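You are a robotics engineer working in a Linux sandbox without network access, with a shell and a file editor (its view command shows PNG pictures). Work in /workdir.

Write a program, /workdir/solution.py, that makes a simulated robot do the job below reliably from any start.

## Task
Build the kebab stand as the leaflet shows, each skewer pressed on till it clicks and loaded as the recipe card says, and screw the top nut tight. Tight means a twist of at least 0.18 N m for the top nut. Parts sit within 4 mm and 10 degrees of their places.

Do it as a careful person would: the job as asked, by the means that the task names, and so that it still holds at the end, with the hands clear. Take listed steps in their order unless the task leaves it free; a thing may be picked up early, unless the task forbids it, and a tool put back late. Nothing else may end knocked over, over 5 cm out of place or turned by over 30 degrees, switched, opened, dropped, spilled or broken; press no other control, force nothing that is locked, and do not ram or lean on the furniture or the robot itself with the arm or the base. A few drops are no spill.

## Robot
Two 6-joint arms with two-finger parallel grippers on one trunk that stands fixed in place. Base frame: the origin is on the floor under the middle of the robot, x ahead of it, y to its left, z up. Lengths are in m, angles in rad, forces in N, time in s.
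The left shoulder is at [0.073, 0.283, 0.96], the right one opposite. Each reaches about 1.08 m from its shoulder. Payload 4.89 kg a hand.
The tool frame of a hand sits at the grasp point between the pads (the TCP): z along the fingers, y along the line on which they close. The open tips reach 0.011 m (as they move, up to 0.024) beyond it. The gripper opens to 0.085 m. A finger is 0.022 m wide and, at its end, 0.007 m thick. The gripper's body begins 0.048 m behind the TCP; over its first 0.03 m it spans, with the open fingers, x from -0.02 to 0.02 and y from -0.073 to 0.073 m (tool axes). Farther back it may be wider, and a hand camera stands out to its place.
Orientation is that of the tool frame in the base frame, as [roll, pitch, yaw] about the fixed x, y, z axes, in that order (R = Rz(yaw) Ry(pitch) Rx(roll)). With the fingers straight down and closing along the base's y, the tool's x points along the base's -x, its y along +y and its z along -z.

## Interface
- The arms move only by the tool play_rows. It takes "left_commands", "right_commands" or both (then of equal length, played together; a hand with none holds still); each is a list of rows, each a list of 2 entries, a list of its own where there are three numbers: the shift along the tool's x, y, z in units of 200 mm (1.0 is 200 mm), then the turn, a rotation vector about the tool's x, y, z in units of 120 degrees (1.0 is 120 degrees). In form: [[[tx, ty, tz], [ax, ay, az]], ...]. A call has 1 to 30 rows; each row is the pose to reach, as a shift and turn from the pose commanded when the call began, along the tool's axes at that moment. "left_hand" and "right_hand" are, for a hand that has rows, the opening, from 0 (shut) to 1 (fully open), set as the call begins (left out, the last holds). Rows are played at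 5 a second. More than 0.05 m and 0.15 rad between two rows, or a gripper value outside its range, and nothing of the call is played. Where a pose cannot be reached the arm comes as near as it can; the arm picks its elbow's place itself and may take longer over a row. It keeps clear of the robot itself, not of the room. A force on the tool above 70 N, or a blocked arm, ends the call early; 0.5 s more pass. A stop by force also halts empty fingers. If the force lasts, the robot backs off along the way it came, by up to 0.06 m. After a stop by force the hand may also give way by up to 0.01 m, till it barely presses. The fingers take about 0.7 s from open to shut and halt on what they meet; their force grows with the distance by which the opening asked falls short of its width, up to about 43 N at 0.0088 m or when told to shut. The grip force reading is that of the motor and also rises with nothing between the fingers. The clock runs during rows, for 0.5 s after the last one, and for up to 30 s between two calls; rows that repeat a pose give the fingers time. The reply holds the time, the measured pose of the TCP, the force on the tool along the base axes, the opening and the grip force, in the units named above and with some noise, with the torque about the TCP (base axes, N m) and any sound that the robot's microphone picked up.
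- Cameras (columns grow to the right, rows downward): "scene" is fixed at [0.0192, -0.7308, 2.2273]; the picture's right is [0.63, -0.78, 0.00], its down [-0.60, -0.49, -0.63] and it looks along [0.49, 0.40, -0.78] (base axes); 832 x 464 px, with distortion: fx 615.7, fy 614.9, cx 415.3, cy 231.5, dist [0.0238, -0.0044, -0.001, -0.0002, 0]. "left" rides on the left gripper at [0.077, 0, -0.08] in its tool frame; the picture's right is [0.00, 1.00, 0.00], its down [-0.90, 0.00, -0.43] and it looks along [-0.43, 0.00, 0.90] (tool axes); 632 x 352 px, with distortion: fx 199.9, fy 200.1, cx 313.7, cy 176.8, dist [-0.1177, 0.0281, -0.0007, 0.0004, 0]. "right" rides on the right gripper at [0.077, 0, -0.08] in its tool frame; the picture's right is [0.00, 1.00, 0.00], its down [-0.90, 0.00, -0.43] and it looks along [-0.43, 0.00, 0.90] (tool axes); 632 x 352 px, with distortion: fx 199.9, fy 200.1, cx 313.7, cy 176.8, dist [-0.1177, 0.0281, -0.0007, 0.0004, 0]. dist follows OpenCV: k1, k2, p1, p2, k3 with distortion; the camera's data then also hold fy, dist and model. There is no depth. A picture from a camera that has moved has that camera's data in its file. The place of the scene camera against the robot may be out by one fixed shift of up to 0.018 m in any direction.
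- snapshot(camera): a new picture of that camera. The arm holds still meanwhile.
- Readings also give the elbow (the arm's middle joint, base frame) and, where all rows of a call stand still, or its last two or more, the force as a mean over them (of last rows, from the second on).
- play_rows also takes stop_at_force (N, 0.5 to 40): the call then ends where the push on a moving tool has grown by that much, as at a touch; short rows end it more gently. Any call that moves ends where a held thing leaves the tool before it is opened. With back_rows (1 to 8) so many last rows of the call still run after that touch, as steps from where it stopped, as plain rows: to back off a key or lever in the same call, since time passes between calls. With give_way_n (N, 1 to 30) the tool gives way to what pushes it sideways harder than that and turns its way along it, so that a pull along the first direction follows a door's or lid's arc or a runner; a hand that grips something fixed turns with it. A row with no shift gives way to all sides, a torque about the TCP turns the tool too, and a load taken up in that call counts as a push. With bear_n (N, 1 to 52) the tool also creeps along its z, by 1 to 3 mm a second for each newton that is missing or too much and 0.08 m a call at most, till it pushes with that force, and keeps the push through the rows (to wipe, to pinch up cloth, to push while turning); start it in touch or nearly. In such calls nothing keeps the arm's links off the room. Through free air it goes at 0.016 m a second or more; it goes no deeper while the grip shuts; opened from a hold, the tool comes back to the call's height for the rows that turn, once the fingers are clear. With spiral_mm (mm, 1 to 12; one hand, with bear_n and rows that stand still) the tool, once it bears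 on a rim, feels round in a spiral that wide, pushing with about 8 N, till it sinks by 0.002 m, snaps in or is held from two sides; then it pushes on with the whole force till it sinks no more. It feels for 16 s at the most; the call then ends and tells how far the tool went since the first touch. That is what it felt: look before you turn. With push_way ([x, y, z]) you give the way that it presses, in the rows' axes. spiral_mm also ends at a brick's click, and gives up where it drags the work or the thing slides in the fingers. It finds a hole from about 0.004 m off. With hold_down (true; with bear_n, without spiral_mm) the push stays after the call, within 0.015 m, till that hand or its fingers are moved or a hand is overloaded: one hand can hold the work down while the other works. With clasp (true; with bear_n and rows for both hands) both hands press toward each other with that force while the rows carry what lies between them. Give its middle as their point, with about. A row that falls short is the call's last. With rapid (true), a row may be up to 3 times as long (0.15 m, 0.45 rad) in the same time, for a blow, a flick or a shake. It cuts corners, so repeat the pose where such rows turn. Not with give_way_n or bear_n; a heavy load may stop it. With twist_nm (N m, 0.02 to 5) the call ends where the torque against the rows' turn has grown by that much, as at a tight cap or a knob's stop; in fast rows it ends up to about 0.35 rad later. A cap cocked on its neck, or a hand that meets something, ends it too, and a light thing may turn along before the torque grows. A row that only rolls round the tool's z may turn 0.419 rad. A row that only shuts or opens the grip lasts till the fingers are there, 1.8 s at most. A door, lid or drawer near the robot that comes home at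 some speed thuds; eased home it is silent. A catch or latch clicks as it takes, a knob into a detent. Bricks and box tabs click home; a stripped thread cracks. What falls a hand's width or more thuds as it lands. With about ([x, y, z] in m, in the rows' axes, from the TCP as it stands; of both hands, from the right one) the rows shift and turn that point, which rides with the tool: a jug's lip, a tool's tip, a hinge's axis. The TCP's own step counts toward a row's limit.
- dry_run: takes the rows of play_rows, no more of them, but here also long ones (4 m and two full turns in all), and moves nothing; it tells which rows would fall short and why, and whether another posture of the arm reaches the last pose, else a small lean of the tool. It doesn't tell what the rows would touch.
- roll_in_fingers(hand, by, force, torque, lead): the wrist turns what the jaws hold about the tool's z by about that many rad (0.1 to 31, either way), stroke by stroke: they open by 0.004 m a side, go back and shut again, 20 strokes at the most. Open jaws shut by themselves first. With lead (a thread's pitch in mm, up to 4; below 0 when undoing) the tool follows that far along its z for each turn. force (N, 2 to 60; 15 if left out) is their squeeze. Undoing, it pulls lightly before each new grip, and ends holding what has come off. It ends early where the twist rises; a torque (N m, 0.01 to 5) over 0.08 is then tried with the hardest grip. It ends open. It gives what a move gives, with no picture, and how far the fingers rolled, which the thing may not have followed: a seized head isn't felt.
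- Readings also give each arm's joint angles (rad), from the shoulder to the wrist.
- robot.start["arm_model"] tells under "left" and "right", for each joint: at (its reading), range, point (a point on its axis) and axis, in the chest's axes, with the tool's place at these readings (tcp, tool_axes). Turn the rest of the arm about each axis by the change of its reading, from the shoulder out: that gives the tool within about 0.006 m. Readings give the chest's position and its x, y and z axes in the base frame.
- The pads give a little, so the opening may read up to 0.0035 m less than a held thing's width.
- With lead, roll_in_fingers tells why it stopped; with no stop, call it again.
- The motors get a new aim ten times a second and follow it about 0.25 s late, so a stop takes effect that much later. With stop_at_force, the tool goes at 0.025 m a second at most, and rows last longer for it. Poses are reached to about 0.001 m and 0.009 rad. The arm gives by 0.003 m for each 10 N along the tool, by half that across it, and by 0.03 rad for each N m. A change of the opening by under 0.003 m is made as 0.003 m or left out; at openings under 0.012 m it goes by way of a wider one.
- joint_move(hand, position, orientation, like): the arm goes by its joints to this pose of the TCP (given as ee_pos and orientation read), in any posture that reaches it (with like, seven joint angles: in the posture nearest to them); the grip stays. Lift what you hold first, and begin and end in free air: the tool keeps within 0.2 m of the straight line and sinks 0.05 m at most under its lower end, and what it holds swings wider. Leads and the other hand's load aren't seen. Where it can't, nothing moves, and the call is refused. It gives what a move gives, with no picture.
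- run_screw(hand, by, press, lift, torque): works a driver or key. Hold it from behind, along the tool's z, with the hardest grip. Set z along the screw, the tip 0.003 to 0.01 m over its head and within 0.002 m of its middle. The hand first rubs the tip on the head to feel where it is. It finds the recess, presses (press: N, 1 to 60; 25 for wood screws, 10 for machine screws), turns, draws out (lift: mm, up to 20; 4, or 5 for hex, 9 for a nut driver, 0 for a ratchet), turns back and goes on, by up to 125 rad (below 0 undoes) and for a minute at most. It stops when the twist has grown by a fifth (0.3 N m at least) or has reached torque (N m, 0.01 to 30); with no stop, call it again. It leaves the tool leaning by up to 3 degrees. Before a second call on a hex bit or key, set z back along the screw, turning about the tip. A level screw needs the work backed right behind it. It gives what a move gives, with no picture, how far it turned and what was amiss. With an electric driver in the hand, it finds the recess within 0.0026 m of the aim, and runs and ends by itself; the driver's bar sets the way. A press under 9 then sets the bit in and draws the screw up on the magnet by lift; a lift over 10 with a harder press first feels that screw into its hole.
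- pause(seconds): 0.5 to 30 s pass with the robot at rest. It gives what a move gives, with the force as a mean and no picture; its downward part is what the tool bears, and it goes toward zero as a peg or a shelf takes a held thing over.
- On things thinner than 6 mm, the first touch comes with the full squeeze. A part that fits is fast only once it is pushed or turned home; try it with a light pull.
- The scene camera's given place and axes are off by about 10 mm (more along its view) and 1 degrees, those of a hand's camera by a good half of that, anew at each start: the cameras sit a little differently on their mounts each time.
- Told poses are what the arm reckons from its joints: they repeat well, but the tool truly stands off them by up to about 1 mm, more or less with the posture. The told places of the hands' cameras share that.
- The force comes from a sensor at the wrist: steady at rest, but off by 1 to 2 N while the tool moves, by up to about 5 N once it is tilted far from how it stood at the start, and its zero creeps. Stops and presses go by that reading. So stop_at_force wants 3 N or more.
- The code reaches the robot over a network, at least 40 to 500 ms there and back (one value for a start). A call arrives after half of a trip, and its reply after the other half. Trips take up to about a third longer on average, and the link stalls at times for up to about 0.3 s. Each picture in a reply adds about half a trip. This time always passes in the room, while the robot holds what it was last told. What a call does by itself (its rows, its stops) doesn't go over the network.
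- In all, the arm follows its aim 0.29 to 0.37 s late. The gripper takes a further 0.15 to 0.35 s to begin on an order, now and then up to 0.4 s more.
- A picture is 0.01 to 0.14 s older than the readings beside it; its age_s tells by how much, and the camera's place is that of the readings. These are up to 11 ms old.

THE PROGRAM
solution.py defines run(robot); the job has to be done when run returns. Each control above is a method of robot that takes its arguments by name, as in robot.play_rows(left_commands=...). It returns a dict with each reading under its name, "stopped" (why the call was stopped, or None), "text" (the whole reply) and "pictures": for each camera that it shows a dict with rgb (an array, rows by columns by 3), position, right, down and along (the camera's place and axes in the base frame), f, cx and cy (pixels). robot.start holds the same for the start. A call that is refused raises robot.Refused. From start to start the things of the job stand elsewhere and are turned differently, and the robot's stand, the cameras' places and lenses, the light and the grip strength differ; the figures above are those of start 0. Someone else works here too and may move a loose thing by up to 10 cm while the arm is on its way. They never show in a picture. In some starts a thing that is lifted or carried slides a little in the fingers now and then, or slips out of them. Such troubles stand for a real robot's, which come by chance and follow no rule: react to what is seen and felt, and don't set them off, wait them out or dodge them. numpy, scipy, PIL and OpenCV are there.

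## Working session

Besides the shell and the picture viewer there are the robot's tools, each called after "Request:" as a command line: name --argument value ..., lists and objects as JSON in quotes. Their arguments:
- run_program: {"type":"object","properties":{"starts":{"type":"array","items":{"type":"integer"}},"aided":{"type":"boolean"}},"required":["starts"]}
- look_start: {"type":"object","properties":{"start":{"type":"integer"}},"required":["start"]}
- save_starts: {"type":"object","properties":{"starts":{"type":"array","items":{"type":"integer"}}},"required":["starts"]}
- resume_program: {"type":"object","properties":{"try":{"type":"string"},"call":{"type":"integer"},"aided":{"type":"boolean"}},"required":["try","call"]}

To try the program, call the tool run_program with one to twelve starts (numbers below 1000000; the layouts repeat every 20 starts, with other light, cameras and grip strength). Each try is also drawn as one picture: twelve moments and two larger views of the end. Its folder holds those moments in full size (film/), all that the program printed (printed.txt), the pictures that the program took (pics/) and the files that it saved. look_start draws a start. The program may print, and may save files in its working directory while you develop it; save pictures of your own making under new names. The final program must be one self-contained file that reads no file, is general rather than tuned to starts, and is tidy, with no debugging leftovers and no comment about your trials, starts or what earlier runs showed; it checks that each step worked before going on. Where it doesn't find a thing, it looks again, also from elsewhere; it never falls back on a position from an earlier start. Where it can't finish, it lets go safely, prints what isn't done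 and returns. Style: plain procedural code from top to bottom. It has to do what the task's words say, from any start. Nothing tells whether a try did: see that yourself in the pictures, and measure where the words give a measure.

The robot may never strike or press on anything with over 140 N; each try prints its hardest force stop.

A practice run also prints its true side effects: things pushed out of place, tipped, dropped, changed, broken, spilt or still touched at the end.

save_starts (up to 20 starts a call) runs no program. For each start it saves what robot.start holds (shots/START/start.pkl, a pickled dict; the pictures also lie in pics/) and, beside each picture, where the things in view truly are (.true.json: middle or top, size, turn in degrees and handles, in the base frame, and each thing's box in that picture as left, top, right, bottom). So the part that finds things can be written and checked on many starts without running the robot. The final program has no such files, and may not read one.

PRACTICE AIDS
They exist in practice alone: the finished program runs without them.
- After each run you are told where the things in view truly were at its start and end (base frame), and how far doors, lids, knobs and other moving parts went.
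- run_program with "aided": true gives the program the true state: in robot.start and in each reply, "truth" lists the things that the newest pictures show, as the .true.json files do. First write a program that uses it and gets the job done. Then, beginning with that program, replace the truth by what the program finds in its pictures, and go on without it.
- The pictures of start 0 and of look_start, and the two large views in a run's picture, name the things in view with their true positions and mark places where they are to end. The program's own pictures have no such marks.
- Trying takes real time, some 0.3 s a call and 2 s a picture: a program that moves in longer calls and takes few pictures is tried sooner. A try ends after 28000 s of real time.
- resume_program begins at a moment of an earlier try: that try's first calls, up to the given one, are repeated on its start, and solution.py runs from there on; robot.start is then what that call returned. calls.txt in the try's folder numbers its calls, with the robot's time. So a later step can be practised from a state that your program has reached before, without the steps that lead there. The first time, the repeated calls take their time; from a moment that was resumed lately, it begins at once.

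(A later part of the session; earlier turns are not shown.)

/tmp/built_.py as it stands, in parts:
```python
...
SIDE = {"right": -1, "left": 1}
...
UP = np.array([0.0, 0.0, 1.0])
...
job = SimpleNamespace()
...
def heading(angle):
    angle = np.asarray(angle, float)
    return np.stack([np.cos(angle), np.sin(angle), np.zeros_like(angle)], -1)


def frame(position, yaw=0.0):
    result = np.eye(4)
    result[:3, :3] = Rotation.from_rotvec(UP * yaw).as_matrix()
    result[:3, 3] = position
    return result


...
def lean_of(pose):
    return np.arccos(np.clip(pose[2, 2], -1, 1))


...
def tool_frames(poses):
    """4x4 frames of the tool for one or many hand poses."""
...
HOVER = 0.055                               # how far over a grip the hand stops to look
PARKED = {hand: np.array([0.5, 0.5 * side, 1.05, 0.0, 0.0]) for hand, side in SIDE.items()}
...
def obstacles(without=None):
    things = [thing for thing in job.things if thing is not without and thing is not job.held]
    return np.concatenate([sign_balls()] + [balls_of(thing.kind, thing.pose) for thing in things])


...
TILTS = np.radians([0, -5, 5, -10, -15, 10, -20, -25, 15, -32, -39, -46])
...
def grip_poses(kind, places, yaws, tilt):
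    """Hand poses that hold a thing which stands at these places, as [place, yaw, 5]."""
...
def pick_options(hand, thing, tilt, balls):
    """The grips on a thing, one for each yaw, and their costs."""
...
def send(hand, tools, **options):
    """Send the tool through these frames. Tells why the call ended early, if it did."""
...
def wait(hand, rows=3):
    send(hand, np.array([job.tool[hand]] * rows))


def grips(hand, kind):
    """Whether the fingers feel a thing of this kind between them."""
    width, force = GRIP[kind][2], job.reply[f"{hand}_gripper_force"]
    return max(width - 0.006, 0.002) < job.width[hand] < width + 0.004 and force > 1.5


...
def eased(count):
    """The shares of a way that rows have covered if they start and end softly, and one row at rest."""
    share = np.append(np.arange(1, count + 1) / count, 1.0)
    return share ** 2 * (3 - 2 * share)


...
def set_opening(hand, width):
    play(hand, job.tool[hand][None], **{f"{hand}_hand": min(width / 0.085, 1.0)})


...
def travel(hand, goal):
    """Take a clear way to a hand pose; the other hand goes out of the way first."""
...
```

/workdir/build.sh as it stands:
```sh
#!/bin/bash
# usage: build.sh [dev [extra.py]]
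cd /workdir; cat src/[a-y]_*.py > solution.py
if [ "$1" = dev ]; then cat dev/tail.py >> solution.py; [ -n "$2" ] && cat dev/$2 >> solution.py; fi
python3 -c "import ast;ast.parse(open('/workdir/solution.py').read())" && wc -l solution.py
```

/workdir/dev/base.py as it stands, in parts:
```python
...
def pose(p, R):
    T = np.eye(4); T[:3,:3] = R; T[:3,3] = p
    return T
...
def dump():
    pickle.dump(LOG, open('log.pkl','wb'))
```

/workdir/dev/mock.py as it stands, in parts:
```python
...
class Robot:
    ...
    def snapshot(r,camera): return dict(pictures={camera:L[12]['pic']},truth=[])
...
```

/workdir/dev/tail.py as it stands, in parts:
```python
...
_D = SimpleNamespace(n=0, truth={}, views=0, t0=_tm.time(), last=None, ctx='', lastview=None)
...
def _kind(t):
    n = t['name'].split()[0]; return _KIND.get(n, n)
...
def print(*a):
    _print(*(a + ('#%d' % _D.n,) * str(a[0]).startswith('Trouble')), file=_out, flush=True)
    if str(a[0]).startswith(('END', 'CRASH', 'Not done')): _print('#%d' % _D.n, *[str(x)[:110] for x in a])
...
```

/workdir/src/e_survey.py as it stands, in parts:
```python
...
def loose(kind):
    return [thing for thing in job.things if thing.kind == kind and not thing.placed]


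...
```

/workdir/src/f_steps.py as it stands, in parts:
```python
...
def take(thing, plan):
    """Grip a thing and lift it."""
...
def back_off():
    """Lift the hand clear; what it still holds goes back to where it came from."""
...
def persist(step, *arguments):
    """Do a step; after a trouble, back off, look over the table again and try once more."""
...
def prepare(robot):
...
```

```bash
cd /workdir; for r in 026_start14 034_start1005 034_start1008 034_start1017; do echo "== $r"; n=$(grep -n -m1 "not got the tomato" runs/$r/log.txt | cut -d: -f1); sed -n "$((n-8)),${n}p" runs/$r/log.txt | cut -c1-150; done
```

```text
== 026_start14
  #230 t505 l hand=0.647 [0.794  0.0306 0.8473] F [0.1, 0.3, 0.6] Tz 0.02 w 0.0556 0.0  
#232 real 635 FIT_FOOD ('tomato', 2, 2)
#232 real 641 TAKE tomato [0.918 0.454 0.74 ] left tilt 0 yaw 30 -> 50 stand rel 0.821 cost 1.4
  #235 t522 l hand=0.635 [0.917  0.4539 0.821 ] F [-0.1, 0.0, 0.6] Tz 0.02 w 0.0556 0.0  
  #236 measure tomato q0.99 moved [-0.6  1.   0. ] 0.0 err [0.1 1.2 0. ] tilt 0
  #238 t528 l stop=4 [0.9172 0.4551 0.7653] F [0.0, -0.2, 1.2] Tz 0.01 w 0.0556 0.1  
  #239 t530 l hand=0.4 [0.9171 0.4551 0.7652] F [-0.1, -0.1, 1.2] Tz 0.01 w 0.0336 0.0  
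  #240 t531 l  [0.9171 0.4551 0.7652] F [-0.1, -0.2, 1.5] Tz 0.01 w 0.0336 0.0  
Trouble: the fingers have not got the tomato. #240
== 034_start1005
#302 real 761 TAKE tomato [0.795 0.391 0.748] left tilt -5 yaw 70 -> 70 stand rel 0.843 cost 1.6
  #305 t656 l hand=0.635 [0.7943 0.3912 0.8282] F [-0.4, -0.8, 1.1] Tz 0.02 w 0.0549 0.1  
  #306 measure tomato q1.00 moved [-0.1  0.   0. ] 0.0 err [-0.3  0.2  0. ] tilt 0
  #308 t661 l stop=4 [0.7944 0.3925 0.7741] F [-0.6, -0.4, 0.9] Tz 0.01 w 0.0549 0.0  
  #310 t664 l hand=0.471 [0.796  0.3928 0.7754] F [-0.4, -0.3, 0.7] Tz -0.01 w 0.04 0.1  
  #311 t666 l hand=0.4 [0.7958 0.3928 0.7745] F [-0.2, 0.1, 0.5] Tz 0.0 w 0.0395 1.3 STOP  the held thing left the tool; the com 
  #312 t668 l  [0.7958 0.3928 0.7746] F [-0.2, 0.0, 0.5] Tz 0.0 w 0.0335 0.2  
  #313 t669 l  [0.7958 0.3928 0.7746] F [-0.4, 0.1, 0.5] Tz 0.0 w 0.0335 0.1  
Trouble: the fingers have not got the tomato. #313
== 034_start1008
#382 real 1022 FIT_FOOD ('tomato', 0, 4)
#382 real 1024 TAKE tomato [0.847 0.07  0.748] left tilt 0 yaw -160 -> -160 stand rel 0.838 cost 1.2
  #386 t883 l hand=0.635 [0.8477 0.0704 0.8296] F [-0.8, 0.7, 0.7] Tz 0.02 w 0.0538 0.1  
  #387 measure tomato q0.99 moved [ 0.4 -0.2  0. ] 0.0 err [ 0.7 -0.2  0. ] tilt 0
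  #389 t888 l stop=4 [0.8477 0.0701 0.774 ] F [-0.1, 1.1, 0.5] Tz 0.02 w 0.0538 0.1  
  #390 t890 l hand=0.471 [0.8477 0.0701 0.7738] F [-0.1, 1.3, 0.3] Tz 0.02 w 0.04 0.3  
  #391 t892 l hand=0.4 [0.8473 0.0705 0.7733] F [-0.2, 0.5, 0.5] Tz 0.02 w 0.0346 0.0  
  #392 t892 l  [0.8474 0.0704 0.7738] F [-0.2, 0.9, 0.5] Tz 0.02 w 0.0346 0.1 STOP  the held thing left the tool; the com 
Trouble: the fingers have not got the tomato. #392
== 034_start1017
#302 real 748 TAKE tomato [0.977 0.421 0.74 ] left tilt -10 yaw 100 -> 90 stand rel 0.843 cost 1.7
  #305 t632 l hand=0.635 [0.9759 0.4237 0.822 ] F [-0.1, 0.0, -0.1] Tz 0.01 w 0.0552 0.1  
  #306 measure tomato q0.99 moved [-0.2 -0.8  0. ] 0.0 err [-0.9  0.2  0. ] tilt 0
  #308 t637 l stop=4 [0.9773 0.4229 0.7674] F [-0.8, 0.6, 0.2] Tz 0.02 w 0.0552 0.1  
  #309 t638 l hand=0.471 [0.9772 0.4229 0.7673] F [-0.7, 0.4, 0.3] Tz 0.03 w 0.0404 0.0  
  #310 t640 l hand=0.4 [0.9772 0.4231 0.7673] F [-0.7, 0.3, -0.3] Tz 0.02 w 0.0344 0.1 STOP  the held thing left the tool; the com 
  #311 t642 l  [0.9773 0.4231 0.7674] F [-0.4, 0.2, -0.2] Tz 0.02 w 0.0344 0.1  
  #312 t644 l  [0.9773 0.4231 0.7674] F [-0.6, 0.2, -0.1] Tz 0.01 w 0.0344 0.0  
Trouble: the fingers have not got the tomato. #312
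```

```bash
cd /workdir; grep -i -h -A3 tomato runs/003_start10/printed.txt | cut -c1-200 | head -30; for f in runs/013_* runs/014_* runs/020_*; do echo "${f#runs/}: $(cat $f/log.txt $f/printed.txt 2>/dev/null| grep -h -A1 'hand=0.4[0-9]* ' | grep -v '^--' | grep -v 'hand=0.47' | sed 's/.* t[0-9]* \([lr]\).* w \([0-9.]*\) \([0-9.]*\).*/\1\2,\3/; s/0\.0\([0-9]\)/\1/' | grep '^[lr]3' | head -12 | tr '\n' ' ') $(cat $f/log.txt $f/printed.txt 2>/dev/null | grep '^Trouble.*tomato' | cut -c10-50 | tr '\n' ';')"; done; cat dev/x2.py | head -40; cut -c1-140 runs/033_start13/log.txt | head -30
```

```text
[{'name': 'kebab stand', 'centre': [0.79, -0.05, 0.826], 'size': [0.241, 0.182, 0.172], 'yaw': -90.0, 'tilt': 0, 'foot_top_z': [0.74, 0.912]}, {'name': 'corn wheel', 'centre': [0.669, 0.131, 0.761], '
[ 0.79   -0.0205]
goto left [0.5  0.45 1.05] err mm [-1.1 -0.3 -0.3] rot mrad [-1.6 -1.  -0.6] F [0.3, -0.3, 0.5] w 0.0852 0.0 stop None t 2.2 real 1.5 []
clock: 2.2
013_start0:  
013_start10:  
013_start15:  
013_start4:  
014_start0: r394,5.2 r391,4.6 l394,5.5 r394,5.3 l377,2.4 r381,3.4 l394,11.1 r394,5.9 l384,3.2 r381,3.1 l381,3.6 r384,2.9  the tomato slipped out of the left hand.;the tomato slipped out of the left hand.;
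014_start10: l392,13.1 l396,5.0 l32,16.0 l368,0.1 l368,0.0 l368,0.1  the fingers have not got the tomato.;the fingers have not got the tomato.;the fingers have not got the tomato.;the fingers have not got the tomato.;
014_start15:  
014_start4: l385,3.1 l385,3.2 l385,4.0 r382,0.1 r385,0.2 r382,0.1  
020_start0: r388,8.7 r388,9.1  
020_start1: l391,9.0 l391,9.5 r391,10.3 r391,10.6 l375,3.8 l375,3.0 l387,9.7 l391,9.8 r381,4.7 r381,4.2 l381,3.9 l381,4.0  
020_start10: l392,9.6 l392,9.6 l388,11.4 l388,11.6 l376,3.8 l376,4.4 l392,11.9 l392,11.1 l388,8.9 l388,9.6 l376,3.4 l376,3.6  
020_start15: r389,9.4 r389,9.2 r389,11.2 r389,10.7  
020_start2: l391,9.4 l391,8.7 l391,9.1 l391,9.1 r389,7.8 r389,8.1 l371,3.8 l371,3.2 l389,9.3 l389,9.4 r377,3.0 r377,3.2  the fingers have not got the tomato. #407;
020_start3: l391,7.9 l391,8.9 l389,8.2 l389,8.6 r379,4.5 r379,4.5 r389,7.7 r389,7.9 r389,6.4 r389,7.5 r379,5.2 r379,4.1  
020_start4: l396,7.8 l396,7.2 l392,8.3 l392,8.3 l382,4.7 l382,4.0 l392,8.0 l392,7.8 l382,4.8 l382,4.5 l382,4.3 l382,4.2  
020_start5:  
020_start6:  
020_start7: r388,9.5 r388,9.7 l388,10.9 l388,11.1 l372,3.6 l372,3.8 l393,8.8 l393,9.5 r388,10.0 r388,10.5 r376,3.9 r376,3.9  
020_start8: r389,9.4 r389,9.7 l384,10.8 l384,9.7 l389,9.9 l389,10.6 r381,5.9 r364,0.2  the fingers have not got the tomato. #275;
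020_start9: r388,11.0 r388,11.1 l384,11.0 l384,11.7 l344,26.6 l369,0.0 r376,3.3 r376,3.3 l388,8.8 l388,8.7 l364,0.1 r376,5.5  the fingers have not got the tomato. #279;the fingers have not got the tomato. #377;the tomato slipped out of the right hand.;the fingers have not got the tomato. #491;the fingers have not got the tomato. #545;the fingers have not got the tomato. #597;the fingers have not got the tomato. #651;
_rng = np.random.default_rng()
def _drop(kind, peg=None, share=None):
    thing = fetch(kind, peg); plan = thing.plan; hand = plan.hand
    goal = carrying_pose(plan.goal.place, plan.goal.hover, plan.yaw, plan.tilt)
    way = [job.pose[hand]] + list(plan_way(hand, job.pose[hand], goal, job.width[hand], balls_of(kind, job.grasp)))
    poses = np.concatenate([between(a, b, 0.025)[1:] for a, b in zip(way, way[1:])])
    k = min(int(len(poses) * (_rng.uniform(0.15, 0.95) if share is None else share)), len(poses) - 2)
    for c in range(0, k, 25): play(hand, tool_frames(poses[c:min(k, c + 25)]))
    job.held = None; job.things = [t for t in job.things if t is not thing]
    nxt = poses[k:k + 4]
    ok = np.abs(np.diff(np.vstack([job.pose[hand], nxt])[:, 3:], axis=0)).max() < 0.14
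    send(hand, tool_frames(nxt if ok else job.pose[hand][None]), **{hand + '_hand': (GRIP[kind][2] + 0.008) / 0.085})
    print('DROP', kind, '#%d' % _D.n, job.pose[hand], ok); wait(hand, 8); back_off()
_play = play
def play(hand, tools, **o):
    steps = np.linalg.inv(np.concatenate([job.tool[hand][None], tools[:-1]])) @ tools
    if Rotation.from_matrix(steps[:, :3, :3]).magnitude().max() > 0.145:
        for t in tools:
            mid = job.tool[hand].copy(); d = np.linalg.inv(mid) @ t; h = np.eye(4); h[:3, 3] = d[:3, 3] / 2; h[:3, :3] = Rotation.from_rotvec(Rotation.from_matrix(d[:3, :3]).as_rotvec() / 2).as_matrix()
            _play(hand, np.array([mid @ h, t]), **o)
        return False
    return _play(hand, tools, **o)
def _run(robot):
    prepare(robot); travel('right', PARKED['right']); survey(); learn_recipe()
    for kinds in (['skewer', 'nut', 'corn', 'onion'], ['skewer', 'tomato', 'courgette', 'corn'], ['skewer', 'cup', 'holder', 'onion', 'tomato']):
        for i, kind in enumerate(kinds):
            try: _drop(kind, None if kind in POST_PARTS else int(_rng.integers(3)))
            except Trouble as e:
                print('Trouble', e)
                try: back_off()
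                except Trouble: pass
        try: survey()
        except Trouble as e: print('Trouble', e)
def _verdict(robot): return ''
  #424 measure tomato q0.88 moved [-1.7 -3.1  0. ] 0.0 no truth
  #425 t937 l  [0.9867 0.0054 0.8287] F [0.2, 2.3, -1.4] Tz -0.19 w 0.0361 8.3  
  #426 t941 l  [0.7148 0.0412 0.8188] F [0.7, 2.3, -0.9] Tz -0.19 w 0.0361 8.5  
  #427 t942 l  [0.7149 0.0413 0.8187] F [0.5, 2.4, -1.0] Tz -0.2 w 0.0361 8.0  
  #428 t945 l stop=4 [0.7151 0.0412 0.7935] F [0.8, 2.3, -1.0] Tz -0.16 w 0.0361 8.7  
  #429 t948 l stop=3 [0.7141 0.0414 0.7821] F [0.4, 2.4, -0.3] Tz -0.17 w 0.0361 8.4 STOP  the force on the tool changed by as m 
  #430 t949 l hand=0.635 [0.7141 0.0413 0.7821] F [0.7, 2.5, -1.2] Tz -0.18 w 0.0543 0.1  
  #431 t951 l  [0.7153 0.0419 0.8379] F [0.3, 2.4, -1.2] Tz -0.18 w 0.0543 0.0  
  #432 t956 l  [0.6077 0.271  0.9438] F [0.7, 1.0, -1.6] Tz 0.02 w 0.0543 0.2  
  #433 t961 l  [0.5009 0.501  1.0496] F [0.4, 0.7, -1.5] Tz -0.03 w 0.0543 0.2  
  #434 t967 r  [0.7202 0.0394 0.8295] F [-0.2, 0.7, -0.4] Tz 0.01 w 0.0625 0.1  
  #435 t968 r hand=0.635 [0.7203 0.0393 0.8296] F [0.0, 0.5, -0.5] Tz 0.01 w 0.0543 0.1  
  #436 measure tomato q0.84 moved [-0.4  3.1  0. ] 0.0 no truth
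  #437 t971 r  [0.719  0.0429 0.825 ] F [-0.7, 0.9, 0.0] Tz 0.01 w 0.0543 0.1  
  #438 t974 r stop=4 [0.719  0.0427 0.7755] F [0.0, 1.0, 0.3] Tz 0.01 w 0.0543 0.1  
  #439 t976 r hand=0.482 [0.719  0.0427 0.7755] F [-0.4, 1.1, 0.1] Tz 0.0 w 0.0416 0.0  
  #440 t977 r  [0.719  0.0427 0.7755] F [-0.1, 1.2, 0.2] Tz 0.0 w 0.0416 0.0  
  #441 t979 r hand=0.447 [0.719  0.0427 0.7755] F [-0.2, 1.0, 0.2] Tz 0.01 w 0.0385 0.0  
  #442 t980 r  [0.719  0.0427 0.7755] F [0.0, 1.0, 0.3] Tz 0.01 w 0.0385 0.0  
  #443 t982 r hand=0.4 [0.719  0.0428 0.7759] F [0.1, 1.5, 1.3] Tz 0.0 w 0.0356 6.0  
  #444 t983 r  [0.719  0.0428 0.7759] F [0.1, 1.2, 1.4] Tz 0.0 w 0.0356 5.7  
  #445 measure tomato q0.85 moved [ 1.  -0.1  0. ] 0.0 no truth
  #446 t985 r hand=0.706 [0.719  0.0428 0.7758] F [0.0, 1.0, 0.1] Tz 0.0 w 0.0605 0.2  
END real 50 
```

```bash
cd /workdir; for r in 027 028 029 032; do echo "== $r"; sed -n '/^def _restore/,$p' runs/${r}_start13/solution.py | tail -n +3 | cut -c1-200 | head -14; sed 's/\[[^]]*\] F \[[^]]*\] Tz [-0-9.]*//' runs/${r}_start13/log.txt | cut -c1-70 | tr -s ' ' | tr '\n' '|' | cut -c1-2200; echo; done; for r in 014_start10 020_start9 020_start8 020_start2; do echo == $r; cat runs/$r/log.txt runs/$r/printed.txt 2>/dev/null | grep -m1 -B7 "not got the tomato" | cut -c1-140; done
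```

```text
== 027
def _run(robot):
    _restore(robot, '/workdir/runs/026_start13/v0424.pk'); _D.all = 1; _D.n = 423
    hand = 'left'; thing = min(loose('tomato'), key=lambda t: np.linalg.norm(t.pose[:3, 3] - job.pose[hand][:3]))
    thing.pose = measure('tomato', thing.pose, [look(hand)], 0.004, (0.0,), obstacles(thing))[0]
    job.grasp = np.linalg.inv(job.tool[hand]) @ thing.pose; job.held = thing
    yaw, tilt = job.pose[hand][3:]
    shift(hand, HOVER * UP)
    goal = carrying_pose([0.72, 0.04], 0.788, np.radians(-180), np.radians(-32))
    for corner in plan_way(hand, job.pose[hand], goal, job.width[hand], balls_of('tomato', job.grasp)):
        move(hand, corner)
    look(hand)
    lower(hand, 0.026, 0.004)
    look(hand)
def _verdict(robot): return ''
 #424 measure tomato q0.90 moved [-1.6 -2.9 0. ] 0.0 err [-1.4 -1.9 | #425 t937 l w 0.0361 8.9 | #426 t941 l w 0.0356 3.8 | #427 held tomato in _run: err [-1.9 -1.2 -1.6] tilt 19| #428 t944 l stop=4 w 0.0356 3.9 | #429 held tomato in _run: err [-1.6 -1.3 -1.6] tilt 19|END real 926 |

== 028
def _run(robot):
    _restore(robot, '/workdir/runs/026_start13/v0424.pk'); _D.all = 1; _D.n = 423
    hand = 'left'; thing = min(loose('tomato'), key=lambda t: np.linalg.norm(t.pose[:3, 3] - job.pose[hand][:3]))
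    thing.pose = measure('tomato', thing.pose, [look(hand)], 0.004, (0.0,), obstacles(thing))[0]
    job.grasp = np.linalg.inv(job.tool[hand]) @ thing.pose; job.held = thing
    yaw, tilt = job.pose[hand][3:]
    shift(hand, HOVER * UP)
    goal = carrying_pose([0.72, 0.04], 0.788, np.radians(-180), np.radians(-32))
    for corner in np.linspace(job.pose[hand], goal, 10)[1:]:
        move(hand, corner)
    p = job.pose[hand].copy()
    for k in range(3):
        move(hand, p + [0.25, 0, 0.01, 0, 0]); move(hand, p)
    look(hand)
 #424 measure tomato q0.88 moved [-1.7 -3.1 0. ] 0.0 no truth| #425 t937 l w 0.0361 8.3 | #426 t939 l w 0.0361 8.5 | #427 t941 l w 0.0361 8.7 | #428 t943 l w 0.0361 8.0 | #429 t945 l w 0.0361 8.4 | #430 t947 l w 0.0361 8.0 | #431 t948 l w 0.0361 8.7 | #432 t950 l w 0.0361 8.4 | #433 t952 l w 0.0361 8.2 | #434 t954 l w 0.0361 8.7 | #435 t958 l w 0.0361 8.2 | #436 t961 l w 0.0361 8.7 | #437 t964 l w 0.0361 7.8 | #438 t967 l w 0.0361 8.1 | #439 t971 l w 0.0361 8.5 | #440 t974 l w 0.0361 7.9 | #441 held tomato in _run: no truth|END real 56 |

== 029
def _run(robot):
    _restore(robot, '/workdir/runs/026_start13/v0424.pk'); _D.all = 1; _D.n = 423
    hand = 'left'; thing = min(loose('tomato'), key=lambda t: np.linalg.norm(t.pose[:3, 3] - job.pose[hand][:3]))
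    thing.pose = measure('tomato', thing.pose, [look(hand)], 0.004, (0.0,), obstacles(thing))[0]
    job.grasp = np.linalg.inv(job.tool[hand]) @ thing.pose; job.held = thing
    yaw, tilt = job.pose[hand][3:]
    shift(hand, HOVER * UP)
    goal = carrying_pose([0.72, 0.04], 0.788, np.radians(-180), np.radians(-32))
    p = job.pose[hand].copy(); print(arm_layout(hand, p[None])[0], job.reply['left_joint angles'])
    wait(hand, 30)
    for k in range(3):
        move(hand, goal); print(job.reply['left_joint angles']); move(hand, p)
def _verdict(robot): return ''
 #424 measure tomato q0.88 moved [-1.7 -3.1 0. ] 0.0 no truth| #425 t937 l w 0.0361 8.3 |[0.0049] [0.33, 1.365, 0.0, 0.37, 2.272, 1.742, -2.866]| #426 t944 l w 0.0361 8.3 | #427 t948 l w 0.0361 8.6 |[0.414, 0.75, 0.0, 1.67, 2.936, 1.78, -2.78]| #428 t951 l w 0.0361 7.8 | #429 t955 l w 0.0361 8.3 |[0.417, 0.756, 0.0, 1.669, 2.943, 1.791, -2.78]| #430 t958 l w 0.0361 7.8 | #431 t962 l w 0.0361 8.6 |[0.415, 0.752, 0.0, 1.674, 2.946, 1.785, -2.787]| #432 t965 l w 0.0361 8.3 |END real 45 |

== 032
def _run(robot):
    _restore(robot, '/workdir/runs/026_start13/v0424.pk'); _D.all = 1; _D.n = 423
    hand = 'left'; thing = min(loose('tomato'), key=lambda t: np.linalg.norm(t.pose[:3, 3] - job.pose[hand][:3]))
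    thing.pose = measure('tomato', thing.pose, [look(hand)], 0.004, (0.0,), obstacles(thing))[0]
    job.grasp = np.linalg.inv(job.tool[hand]) @ thing.pose; job.held = thing
    shift(hand, HOVER * UP)
    put_down(SimpleNamespace(hand=hand, yaw=np.radians(-180), tilt=np.radians(-32), goal=SimpleNamespace(place=np.array([0.72, 0.04]), seat=BOARD)))
def _verdict(robot): return ''
 #424 measure tomato q0.89 moved [-1.7 -3.1 0. ] 0.0 no truth| #425 t937 l w 0.0361 8.3 | #426 t941 l w 0.0361 8.5 | #427 t942 l w 0.0361 8.0 | #428 t944 l w 0.0361 8.2 | #429 t945 l w 0.0361 9.2 | #430 t947 l stop=4 w 0.0361 9.0 | #431 t950 l stop=3 w 0.0361 8.4 STOP the force on the tool changed| #432 t952 l hand=0.635 w 0.0543 0.0 | #433 t953 l w 0.0543 0.1 |END real 26 |

== 014_start10
    sta[ 0.788 -0.02 ] hol[ 0.846 -0.372] cup[ 0.779 -0.531] nut[ 0.729 -0.439] cor[0.634 0.029] cor[0.669 0.131] oni[0.693 0.395]/ cou[0.80
#338 real 729 FIT_ON ('tomato', 2)
#338 real 733 TAKE tomato [0.884 0.496 0.74 ] left tilt 0 yaw 70 -> 70 stand rel 0.820 cost 1.4
  #342 t785 l hand=0.635 [0.8828 0.4966 0.8221] F [-0.4, 0.3, 0.2] Tz -0.01 w 0.0544 0.0  
  #343 measure tomato q1.00 moved [-0.9 -0.1  0. ] 0.0 err [-0.4  0.3  0. ] tilt 0
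  #345 t791 l stop=4 [0.883  0.4964 0.768 ] F [-0.3, 0.5, 0.5] Tz -0.02 w 0.0544 0.0  
  #346 t792 l hand=0.435 [0.8831 0.4964 0.7689] F [-0.3, 0.5, 2.5] Tz -0.01 w 0.032 16.0  
Trouble: the fingers have not got the tomato.
== 020_start9
  #272 measure tomato q1.00 moved [0.4 0.3 0. ] 0.0 err [-0.  -0.2  0. ] tilt 0
  #274 t505 l stop=4 [0.8229 0.3508 0.7661] F [-0.1, 0.1, 1.0] Tz 0.02 w 0.0552 0.1  
  #275 t506 l hand=0.576 [0.8228 0.3508 0.7661] F [0.0, -0.1, 0.9] Tz 0.01 w 0.0492 0.1  
  #276 t508 l hand=0.518 [0.8231 0.3514 0.7661] F [-0.3, -0.1, 0.5] Tz 0.02 w 0.044 0.0  
  #277 t509 l hand=0.474 [0.8231 0.3514 0.7661] F [0.3, -0.1, 0.8] Tz 0.02 w 0.04 0.0  
  #278 t511 l hand=0.426 [0.8234 0.3516 0.7667] F [0.0, 0.2, 1.7] Tz 0.01 w 0.0344 26.6  
  #279 t512 l  [0.8234 0.3514 0.7659] F [-0.1, -0.5, 0.8] Tz 0.03 w 0.0369 0.0 STOP  the held thing left the tool; the com 
Trouble: the fingers have not got the tomato. #279
== 020_start8
  #268 measure tomato q0.96 moved [0.8 0.1 0. ] 0.0 err [1.1 0.2 0. ] tilt 0
  #270 t547 r stop=4 [ 0.9129 -0.1785  0.7667] F [-0.1, -0.4, 0.0] Tz 0.03 w 0.054 0.0  
  #271 t548 r hand=0.576 [ 0.9129 -0.1784  0.7669] F [0.0, -0.5, -0.2] Tz 0.03 w 0.0493 0.0  
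  #272 t550 r hand=0.518 [ 0.9129 -0.1785  0.7669] F [0.1, -0.4, -0.1] Tz 0.03 w 0.044 0.2  
  #273 t551 r hand=0.474 [ 0.9129 -0.1785  0.7669] F [0.0, -0.1, -0.2] Tz 0.03 w 0.04 0.0  
  #274 t553 r hand=0.426 [ 0.9129 -0.1784  0.7672] F [-0.5, -0.6, 2.0] Tz 0.03 w 0.0381 5.9  
  #275 t553 r  [ 0.9129 -0.1784  0.7663] F [0.7, -0.2, 0.2] Tz 0.03 w 0.0364 0.2 STOP  the held thing left the tool; the com 
Trouble: the fingers have not got the tomato. #275
== 020_start2
  #400 measure tomato q0.96 moved [-0.6  0.5  0. ] 0.0 err [ 1.3 -0.   0. ] tilt 0
  #402 t722 r stop=4 [ 0.9877 -0.112   0.768 ] F [0.9, -1.9, 3.1] Tz 0.16 w 0.0545 0.1  
  #403 t724 r hand=0.576 [ 0.9877 -0.112   0.768 ] F [0.8, -1.9, 3.1] Tz 0.17 w 0.0496 0.1  
  #404 t725 r hand=0.518 [ 0.9877 -0.112   0.768 ] F [1.3, -1.7, 3.2] Tz 0.19 w 0.0444 0.1  
  #405 t726 r hand=0.474 [ 0.9877 -0.112   0.768 ] F [1.0, -2.0, 2.9] Tz 0.18 w 0.0409 0.0  
  #406 t728 r hand=0.426 [ 0.988  -0.1121  0.7693] F [0.5, -2.1, 4.5] Tz 0.16 w 0.0328 18.5  
  #407 t729 r  [ 0.9877 -0.1119  0.7678] F [0.9, -1.6, 2.7] Tz 0.16 w 0.0391 0.1 STOP  the held thing left the tool; the com 
Trouble: the fingers have not got the tomato. #407
```

```bash
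cd /workdir/dev; cat > k1.py <<'EOF'
import re,glob,collections,numpy as np
rows=[]
for f in sorted(glob.glob('/workdir/runs/*/log.txt')):
    L=open(f).read().split('\n'); kind=None
    for i,l in enumerate(L):
        m=re.search(r'TAKE (\w+) \[([^]]*)\] (\w+) tilt (\S+) yaw (\S+)',l)
        if m: kind=m[1]; take=m; done=False
        m=re.search(r'#(\d+) t(\d+) . hand=([\d.]+) \[([^]]*)\] F \[([^]]*)\].* w ([\d.]+) ([\d.]+)',l)
        W={'corn':.048,'onion':.045,'courgette':.041,'tomato':.04,'cup':.054}.get(kind)
        if m and W and not done and float(m[3])*0.085<W-0.002:
            done=True; m2=re.search(r' w ([\d.]+) ([\d.]+)',L[i+1])
            if m2: rows.append((f.split('/')[-2],int(m[1]),kind,float(m[3])*85,float(m[6])*1e3,float(m[7]),float(m2[1])*1e3,float(m2[2]),take[2],take[3],float(take[4]),float(take[5]),float(m[4].split()[2])))
import pickle; pickle.dump(rows,open('/tmp/grips.pk','wb'))
for k in ('corn','onion','courgette','tomato','cup'):
    r=[x for x in rows if x[2]==k]; a=np.array([x[3:8] for x in r])
    print(k,len(r),'pct',np.percentile(a[:,3],[0,5,50,95,100]),np.percentile(a[:,4],[0,5,50,95,100]))
    for x in r:
        if k!='cup' and (max(x[5],x[7])>15 or x[7]<1.5) and x[0][:3]!='xxx': print('   ',x[0],x[1],'cmd %.1f'%x[3],*['%.1f'%v for v in x[4:8]],*x[8:])
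EOF
python3 k1.py | awk '!($1 in s) || $1 !~ /start/ || s[$1]<3 {print} {s[$1]++}' | cut -c1-140; grep -B8 -A3 "not got the courg" ../runs/040_start1051/log.txt | cut -c1-150
```

```text
corn 164 pct [43.2   47.1   47.5   47.985 48.1  ] [ 0.   11.63 16.05 20.5  25.9 ]
    020_start1 349 cmd 43.0 47.7 19.2 47.7 19.8 0.692 0.422 0.74  left 0.0 0.0 0.765
    020_start1 400 cmd 43.0 47.7 18.4 47.7 17.8 0.746 0.296 0.748 left 10.0 -60.0 0.7741
    020_start10 150 cmd 43.0 47.6 19.2 47.6 18.7 0.664 0.252 0.748 left 0.0 100.0 0.7738
    020_start10 421 cmd 43.0 47.2 15.7 47.2 15.5 0.669 0.131 0.748 left 0.0 60.0 0.773
    020_start10 472 cmd 43.0 47.2 16.7 47.2 16.1 0.634 0.029 0.74  right 0.0 30.0 0.7651
    020_start15 147 cmd 43.0 47.5 15.1 47.5 15.2  0.704 -0.079  0.74  right 15.0 10.0 0.7671
    020_start4 520 cmd 43.0 47.5 15.1 47.5 15.0 0.569 0.02  0.74  left 0.0 110.0 0.7649
    020_start7 146 cmd 43.0 47.6 17.3 47.6 17.7  0.589 -0.06   0.74  right 0.0 90.0 0.7651
    020_start7 361 cmd 43.0 47.6 16.9 47.6 17.0 0.668 0.107 0.748 right 0.0 70.0 0.7726
    020_start7 408 cmd 43.0 47.3 17.2 47.3 18.0  0.941 -0.12   0.74  right 5.0 40.0 0.7659
    020_start9 154 cmd 43.0 47.6 17.3 47.6 17.3  0.595 -0.182  0.74  right 0.0 100.0 0.7656
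    026_start0 448 cmd 43.0 47.6 16.2 47.6 17.0 0.756 0.18  0.748 left -10.0 150.0 0.7744
    026_start11 137 cmd 43.0 47.3 16.5 47.3 16.4 0.687 0.043 0.748 right 0.0 -40.0 0.7728
    026_start11 484 cmd 43.0 47.3 16.1 47.3 16.2 0.655 0.126 0.748 right 0.0 -60.0 0.7726
    026_start11 543 cmd 43.0 47.3 16.8 47.3 17.0 0.673 0.302 0.746 left -5.0 -90.0 0.7714
    026_start12 269 cmd 43.0 47.1 15.9 47.1 15.4 0.714 0.343 0.748 left 0.0 100.0 0.773
    026_start12 432 cmd 43.0 47.7 15.7 47.7 15.5 0.683 0.045 0.74  right 0.0 70.0 0.765
    026_start12 474 cmd 43.0 47.7 16.0 47.7 15.3 0.696 0.131 0.748 right 10.0 20.0 0.7743
    026_start13 196 cmd 43.0 47.5 16.5 47.5 16.3 0.699 0.114 0.748 right 10.0 0.0 0.7741
    026_start13 402 cmd 43.0 47.5 15.6 47.5 16.2 0.697 0.228 0.748 right 0.0 0.0 0.7731
    026_start13 463 cmd 43.0 47.5 16.0 47.5 16.4 0.899 0.355 0.74  left 0.0 0.0 0.7654
    026_start14 434 cmd 43.0 47.6 15.2 47.6 15.2 0.617 0.142 0.74  left 0.0 50.0 0.7653
    026_start15 411 cmd 43.0 47.2 15.0 47.2 15.4 0.705 0.329 0.74  left -25.0 120.0 0.7675
    026_start2 390 cmd 43.0 48.1 15.4 48.1 16.7 0.717 0.038 0.74  right 5.0 40.0 0.7655
    026_start5 329 cmd 43.0 47.6 14.2 47.6 15.2 0.852 0.116 0.743 left 0.0 -90.0 0.7709
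    026_start9 140 cmd 43.0 47.6 17.1 47.6 17.3  0.594 -0.182  0.74  right 0.0 100.0 0.7653
    026_start9 356 cmd 43.0 47.6 17.0 47.6 17.3 0.625 0.361 0.74  left 0.0 70.0 0.7652
    026_start9 400 cmd 43.0 47.6 17.1 47.6 17.4 0.583 0.219 0.747 left 0.0 0.0 0.771
    034_start1003 325 cmd 43.0 47.5 17.2 47.5 17.3 0.616 0.304 0.74  right 5.0 70.0 0.7655
    034_start1003 366 cmd 43.0 48.1 17.4 48.1 17.6 0.754 0.205 0.748 right -10.0 -90.0 0.7746
    034_start1004 140 cmd 43.0 47.3 16.1 47.3 17.0 0.705 0.491 0.74  left 0.0 -150.0 0.7641
    034_start1004 315 cmd 43.0 47.5 20.8 47.3 21.0 0.599 0.352 0.748 left 0.0 -40.0 0.773
    034_start1004 357 cmd 43.0 47.5 20.5 47.5 20.2 0.57 0.02 0.74 left 0.0 110.0 0.7656
    034_start1005 158 cmd 43.0 48.1 25.9 48.1 25.9 0.99  0.473 0.74  left -5.0 160.0 0.7664
    034_start1006 197 cmd 43.0 43.2 0.1 43.2 0.1 0.558 0.367 0.74  left 0.0 100.0 0.7643
    034_start1006 246 cmd 43.0 47.6 18.5 47.6 18.2 0.644 0.366 0.74  left 0.0 100.0 0.7653
    034_start1006 301 cmd 43.0 46.8 15.5 46.8 15.0 0.66  0.28  0.748 left 0.0 100.0 0.7735
    034_start1008 138 cmd 43.0 47.7 17.6 47.7 16.9  0.879 -0.095  0.74  right 0.0 -150.0 0.7654
    034_start1008 371 cmd 43.0 47.7 17.3 47.7 16.6 0.881 0.205 0.748 left 0.0 -40.0 0.7729
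    034_start1014 134 cmd 43.0 43.2 0.1 43.2 0.0 0.769 0.538 0.74  left 0.0 100.0 0.7648
    034_start1014 185 cmd 43.0 47.6 19.1 47.6 18.9 0.683 0.514 0.74  left 0.0 100.0 0.7656
    034_start1014 402 cmd 43.0 47.6 19.0 47.6 19.8  0.604 -0.041  0.74  left 0.0 70.0 0.7655
    034_start1017 139 cmd 43.0 47.6 18.1 47.6 17.6 0.757 0.455 0.74  left 0.0 100.0 0.7651
    034_start1019 485 cmd 43.0 47.6 17.6 47.6 17.9 0.721 0.179 0.748 left 5.0 20.0 0.7737
    034_start1038 346 cmd 43.0 47.3 16.5 47.3 16.2 0.689 0.25  0.747 left 0.0 0.0 0.7703
    034_start1038 364 cmd 43.0 47.5 16.9 47.5 16.8 0.716 0.08  0.748 right 0.0 70.0 0.7735
    034_start1038 411 cmd 43.0 47.3 16.4 47.3 16.8  0.988 -0.046  0.74  left -39.0 130.0 0.7667
    035_start1001 81 cmd 43.0 47.6 17.3 47.6 17.6 0.702 0.046 0.74  right 0.0 -60.0 0.7652
    035_start1015 79 cmd 43.0 47.6 19.8 47.6 18.6  0.704 -0.078  0.74  right 0.0 -60.0 0.7654
    035_start1022 82 cmd 43.0 47.6 21.4 47.6 20.5  0.702 -0.007  0.74  right 5.0 10.0 0.7654
    035_start1038 83 cmd 43.0 47.5 15.6 47.5 16.2 0.728 0.162 0.748 right 0.0 20.0 0.7736
    036_start1001 83 cmd 43.0 47.6 17.4 47.6 17.7 0.702 0.046 0.74  right 0.0 -60.0 0.7655
    036_start1001 200 cmd 43.0 47.6 16.3 47.6 16.1 0.693 0.423 0.74  left -15.0 80.0 0.7664
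    036_start1004 74 cmd 43.0 47.5 19.5 47.5 20.0 0.705 0.491 0.74  left -5.0 120.0 0.766
    036_start1004 190 cmd 43.0 47.5 20.3 47.5 20.3 0.599 0.353 0.748 left -5.0 120.0 0.7736
    036_start1015 78 cmd 43.0 47.6 19.1 47.6 19.8  0.704 -0.078  0.74  right 15.0 20.0 0.7668
    036_start1015 213 cmd 43.0 47.6 18.9 47.6 18.9 0.868 0.279 0.748 left 0.0 0.0 0.7732
    036_start1015 228 cmd 43.0 47.6 19.3 47.6 18.8 0.74  0.12  0.748 right 15.0 20.0 0.7745
    036_start1022 83 cmd 43.0 47.6 20.4 47.6 20.2 0.728 0.327 0.748 left 0.0 100.0 0.7729
    036_start1038 200 cmd 43.0 47.3 16.1 47.3 16.5 0.77  0.118 0.748 right 0.0 100.0 0.7731
    037_start1001 269 cmd 43.0 47.6 16.7 47.6 16.1 0.702 0.046 0.74  right 0.0 -60.0 0.7653
    037_start1015 273 cmd 43.0 47.3 15.1 47.3 15.3  0.704 -0.079  0.74  right 0.0 -10.0 0.7653
    038_start1004 126 cmd 43.0 47.5 20.2 47.5 20.0 0.705 0.491 0.74  left -5.0 120.0 0.7656
    038_start1006 219 cmd 43.0 47.6 18.8 47.6 18.4 0.557 0.367 0.74  left 0.0 90.0 0.7652
    038_start1013 182 cmd 43.0 48.0 15.5 48.0 15.3 0.697 0.113 0.748 right 0.0 -60.0 0.7736
    038_start1017 107 cmd 43.0 47.6 21.2 47.6 20.7 0.713 0.044 0.74  right 0.0 90.0 0.7651
    038_start1038 293 cmd 43.0 47.5 16.8 47.5 17.6 0.728 0.162 0.748 right 0.0 20.0 0.773
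    040_start1040 160 cmd 43.0 47.6 15.1 47.6 15.6 0.694 0.452 0.74  left 0.0 100.0 0.7654
    040_start1040 341 cmd 43.0 47.2 16.0 47.2 15.6 0.803 0.181 0.748 left 0.0 70.0 0.7732
    040_start1040 381 cmd 43.0 47.2 15.3 47.2 15.5 0.727 0.234 0.748 left 0.0 0.0 0.7711
    040_start1041 140 cmd 43.0 46.7 18.2 46.7 17.8 0.701 0.046 0.74  right 0.0 60.0 0.7653
    040_start1041 304 cmd 43.0 47.1 20.0 47.1 20.5 0.693 0.422 0.74  left 0.0 0.0 0.7655
    040_start1041 345 cmd 43.0 47.5 20.2 47.5 19.7 0.747 0.297 0.748 left 10.0 -50.0 0.7741
    040_start1042 378 cmd 43.0 47.7 13.9 47.1 15.1 0.697 0.105 0.747 left 0.0 0.0 0.7707
    040_start1043 142 cmd 43.0 47.2 17.0 47.2 16.3 0.597 0.125 0.748 right 0.0 100.0 0.7728
    040_start1043 329 cmd 43.0 47.9 20.8 47.9 20.6 0.616 0.305 0.74  right 5.0 70.0 0.7655
    040_start1043 418 cmd 43.0 47.5 16.8 47.5 16.9 0.742 0.107 0.748 right 0.0 20.0 0.7734
    040_start1045 162 cmd 43.0 47.4 21.1 47.4 21.4 0.991 0.474 0.74  left -5.0 170.0 0.7656
    040_start1045 375 cmd 43.0 47.7 21.5 47.7 22.0 0.851 0.117 0.745 left 0.0 -90.0 0.7707
    040_start1045 393 cmd 43.0 47.7 21.8 47.7 22.3 0.82  0.176 0.748 left -5.0 100.0 0.7739
    040_start1047 193 cmd 43.0 47.6 16.0 47.6 15.4  0.588 -0.06   0.74  right 0.0 100.0 0.7652
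    040_start1047 371 cmd 43.0 47.9 16.0 47.9 15.7 0.668 0.107 0.748 right 0.0 70.0 0.7735
    040_start1047 414 cmd 43.0 47.6 14.7 47.6 15.1  0.941 -0.12   0.74  right 5.0 20.0 0.7658
    040_start1048 193 cmd 43.0 47.7 16.8 47.7 17.3  0.879 -0.095  0.74  right 0.0 -150.0 0.7649
    040_start1048 409 cmd 43.0 47.7 16.9 47.7 16.8 0.881 0.205 0.748 left 0.0 -40.0 0.7729
    040_start1048 453 cmd 43.0 47.7 20.2 47.7 20.2  0.743 -0.012  0.74  right 0.0 110.0 0.7646
    040_start1049 199 cmd 43.0 48.1 21.0 48.1 20.5  0.595 -0.182  0.74  right 0.0 100.0 0.7657
    040_start1049 420 cmd 43.0 46.7 16.5 46.7 16.0 0.589 0.296 0.747 left 0.0 -40.0 0.7711
    040_start1049 438 cmd 43.0 47.1 16.2 47.1 16.5 0.697 0.082 0.748 left 0.0 70.0 0.7731
    040_start1050 196 cmd 43.0 47.3 18.8 47.3 18.8 0.665 0.253 0.748 left 0.0 100.0 0.7728
    040_start1050 434 cmd 43.0 47.6 18.9 47.6 18.7 0.67  0.131 0.748 left 0.0 70.0 0.7732
    040_start1050 474 cmd 43.0 48.1 22.6 48.1 22.7 0.635 0.029 0.74  right 0.0 20.0 0.7652
    040_start1051 132 cmd 43.0 47.3 16.0 47.3 16.2 0.686 0.044 0.748 right 0.0 -40.0 0.7734
    040_start1051 419 cmd 43.0 47.3 16.5 47.3 16.3 0.654 0.126 0.748 right 0.0 -60.0 0.7732
    040_start1051 478 cmd 43.0 47.3 16.3 47.3 15.8 0.673 0.302 0.746 left -5.0 -90.0 0.7714
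onion 168 pct [40.3 42.3 42.9 43.2 43.7] [ 0.     7.035  9.2   11.365 14.7  ]
    020_start4 180 cmd 40.0 40.3 0.0 40.3 0.1 0.784 0.489 0.74  left 0.0 110.0 0.7661
    026_start15 222 cmd 40.0 40.3 0.1 40.3 0.1 0.72  0.12  0.748 right 15.0 10.0 0.776
    034_start1005 177 cmd 40.0 42.9 15.5 42.9 14.7  0.7  -0.1   0.74 right 10.0 20.0 0.7672
    035_start1015 93 cmd 40.0 40.3 0.1 40.3 0.0  0.81  -0.009  0.74  right -5.0 -60.0 0.767
    038_start1038 747 cmd 40.0 40.5 0.1 40.5 0.0  0.696 -0.075  0.74  right 0.0 70.0 0.7665
courgette 165 pct [36.1  38.42 38.9  39.3  39.6 ] [ 0.1   7.22  9.2  11.7  14.1 ]
tomato 187 pct [33.5  34.3  36.7  37.67 39.1 ] [ 0.    0.    7.5  10.67 11.9 ]
    020_start2 406 cmd 36.2 32.8 18.5 39.1 0.1  0.992 -0.107  0.74  right -25.0 -120.0 0.7693
    020_start8 274 cmd 36.2 38.1 5.9 36.4 0.2  0.912 -0.179  0.74  right 0.0 -30.0 0.7672
    020_start9 278 cmd 36.2 34.4 26.6 36.9 0.0 0.823 0.351 0.74  left 0.0 80.0 0.7667
    020_start9 376 cmd 36.2 40.0 0.1 36.4 0.1 0.823 0.35  0.74  left 5.0 0.0 0.7657
    026_start14 239 cmd 34.0 33.6 0.0 33.6 0.0 0.918 0.454 0.74  left 0.0 30.0 0.7652
    034_start1005 311 cmd 34.0 39.5 1.3 33.5 0.2 0.795 0.391 0.748 left -5.0 70.0 0.7745
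    034_start1008 391 cmd 34.0 34.6 0.0 34.6 0.1 0.847 0.07  0.748 left 0.0 -160.0 0.7733
    034_start1017 310 cmd 34.0 34.4 0.1 34.4 0.1 0.977 0.421 0.74  left -10.0 100.0 0.7673
    034_start1017 362 cmd 34.0 34.4 0.0 34.4 0.1 0.974 0.418 0.74  left -10.0 100.0 0.7678
cup 47 pct [51.6  51.73 52.8  53.67 53.7 ] [15.9  16.65 19.   21.75 23.6 ]
  #224 t469 r hand=0.694 [ 0.8927 -0.2198  0.8471] F [-0.2, -0.1, 0.3] Tz 0.01 w 0.0587 0.0  
#226 real 446 FIT_FOOD ('courgette', 1, 2)
#226 real 446 TAKE courgette [0.827 0.255 0.748] right tilt -32 yaw -120 -> -120 stand rel 0.843 cost 2.2
  #230 t483 r hand=0.647 [0.8228 0.2484 0.8303] F [1.2, -1.3, -0.9] Tz 0.17 w 0.0548 0.0  
  #231 measure courgette q1.00 moved [-0.4  0.9  0. ] 0.0 err [-0.7  0.2  0.5] tilt 0
  #233 t488 r stop=4 [0.8218 0.249  0.7762] F [0.4, -1.1, -0.2] Tz 0.1 w 0.0548 0.0  
  #234 t490 r hand=0.424 [0.8218 0.249  0.7761] F [0.4, -1.1, -0.6] Tz 0.11 w 0.0361 0.2  
  #235 t491 r  [0.8218 0.249  0.7761] F [0.2, -0.9, -0.5] Tz 0.09 w 0.0361 0.1  
Trouble: the fingers have not got the courgette. #235
#235 real 459 BACK_OFF 
  #236 t492 r hand=0.589 [0.8218 0.249  0.7761] F [0.2, -0.9, -0.6] Tz 0.09 w 0.0499 0.1  
#237 real 462 SURVEY 
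```

```bash
cd /workdir; cat > dev/x5.py <<'EOF'
import json as _json
_rng = np.random.default_rng()
def _tomato(hand, place):
    tr = job.robot.snapshot(camera=hand).get('truth') or []
    tr = [t for t in tr if _kind(t) == 'tomato' and np.linalg.norm(np.subtract(t['centre'][:2], place[:2])) < 0.02]
    return tr[0] if tr else None
def _read(hand):
    r = job.reply; return [r[hand + '_gripper_width'], r[hand + '_gripper_force'], *r[hand + '_wrist_force'], *r[hand + '_ee_pos'], r['clock'], str(r.get('heard') or ''), (r['stopped'] or '')[:30]]
def _trial():
    return dict(dz=_rng.uniform(-0.002, 0.007), dy=_rng.uniform(-0.0015, 0.0015), dx=_rng.uniform(-0.002, 0.002), turn=_rng.uniform(-0.3, 0.3),
                cmd=float(_rng.choice([0.034, 0.0355, 0.037])), mode=str(_rng.choice(['one', 'rows', 'rise'])), start=float(_rng.choice([0.046, 0.054, 0.062])))
def _run(robot):
    prepare(robot); travel('right', PARKED['right']); persist(survey); out = open('trials.jsonl', 'w'); res = []
    for n, thing in enumerate(loose('tomato')):
        if lean_of(thing.pose) > 0.1: continue
        opts = [(c.min() + 2 * abs(t), h, p[c.argmin()]) for h in SIDE for t in TILTS[:8] for p, c in [pick_options(h, thing, t, obstacles(thing))]]
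        cost, hand, planned = min(opts, key=lambda o: o[0])
        if cost > 5: continue
        try:
            travel(hand, planned + [0, 0, HOVER, 0, 0]); set_opening(hand, 0.054); place = thing.pose[:3, 3].copy(); t = _tomato(hand, place)
            for k in range(_N):
                p = _trial()
                if t: place[:2] = t['centre'][:2]
                yaw = planned[3] + p['turn']
                aim = grip_poses('tomato', [place + p['dz'] * UP + p['dx'] * heading(yaw) + p['dy'] * heading(yaw + np.pi / 2)], [yaw], planned[4])[0, 0]
                send(hand, tool_frames(job.pose[hand] + np.outer(eased(7), aim - job.pose[hand])), **{hand + '_hand': p['start'] / 0.085}); a = _read(hand)
                tools = {'one': job.tool[hand][None], 'rows': np.array([job.tool[hand]] * 2), 'rise': np.array([frame(z * UP) for z in (0, 0.0005, 0.001, 0.0015)]) @ job.tool[hand]}[p['mode']]
                send(hand, tools, **{hand + '_hand': p['cmd'] / 0.085}); b = _read(hand); wait(hand); c = _read(hand)
                send(hand, job.tool[hand][None], **{hand + '_hand': 0.05 / 0.085}); t0, t = t, _tomato(hand, place)
                bad = c[1] < 0.6
                _print(_json.dumps(dict(p, n=n, k=k, call=_D.n, hand=hand, yaw=yaw, tilt=planned[4], base=place[2], a=a, b=b, c=c, t0=t0, t=t, bad=bad)), file=out, flush=True)
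                if bad and p['cmd'] < 0.036: break
            res.append(str(k)); back_off()
        except Trouble as e: print('Trouble', e); back_off()
    _D.res = ' '.join(res)
def _verdict(robot): return _D.res
_N = 45
EOF
./build.sh dev x5.py
```

```text
1951 solution.py
```

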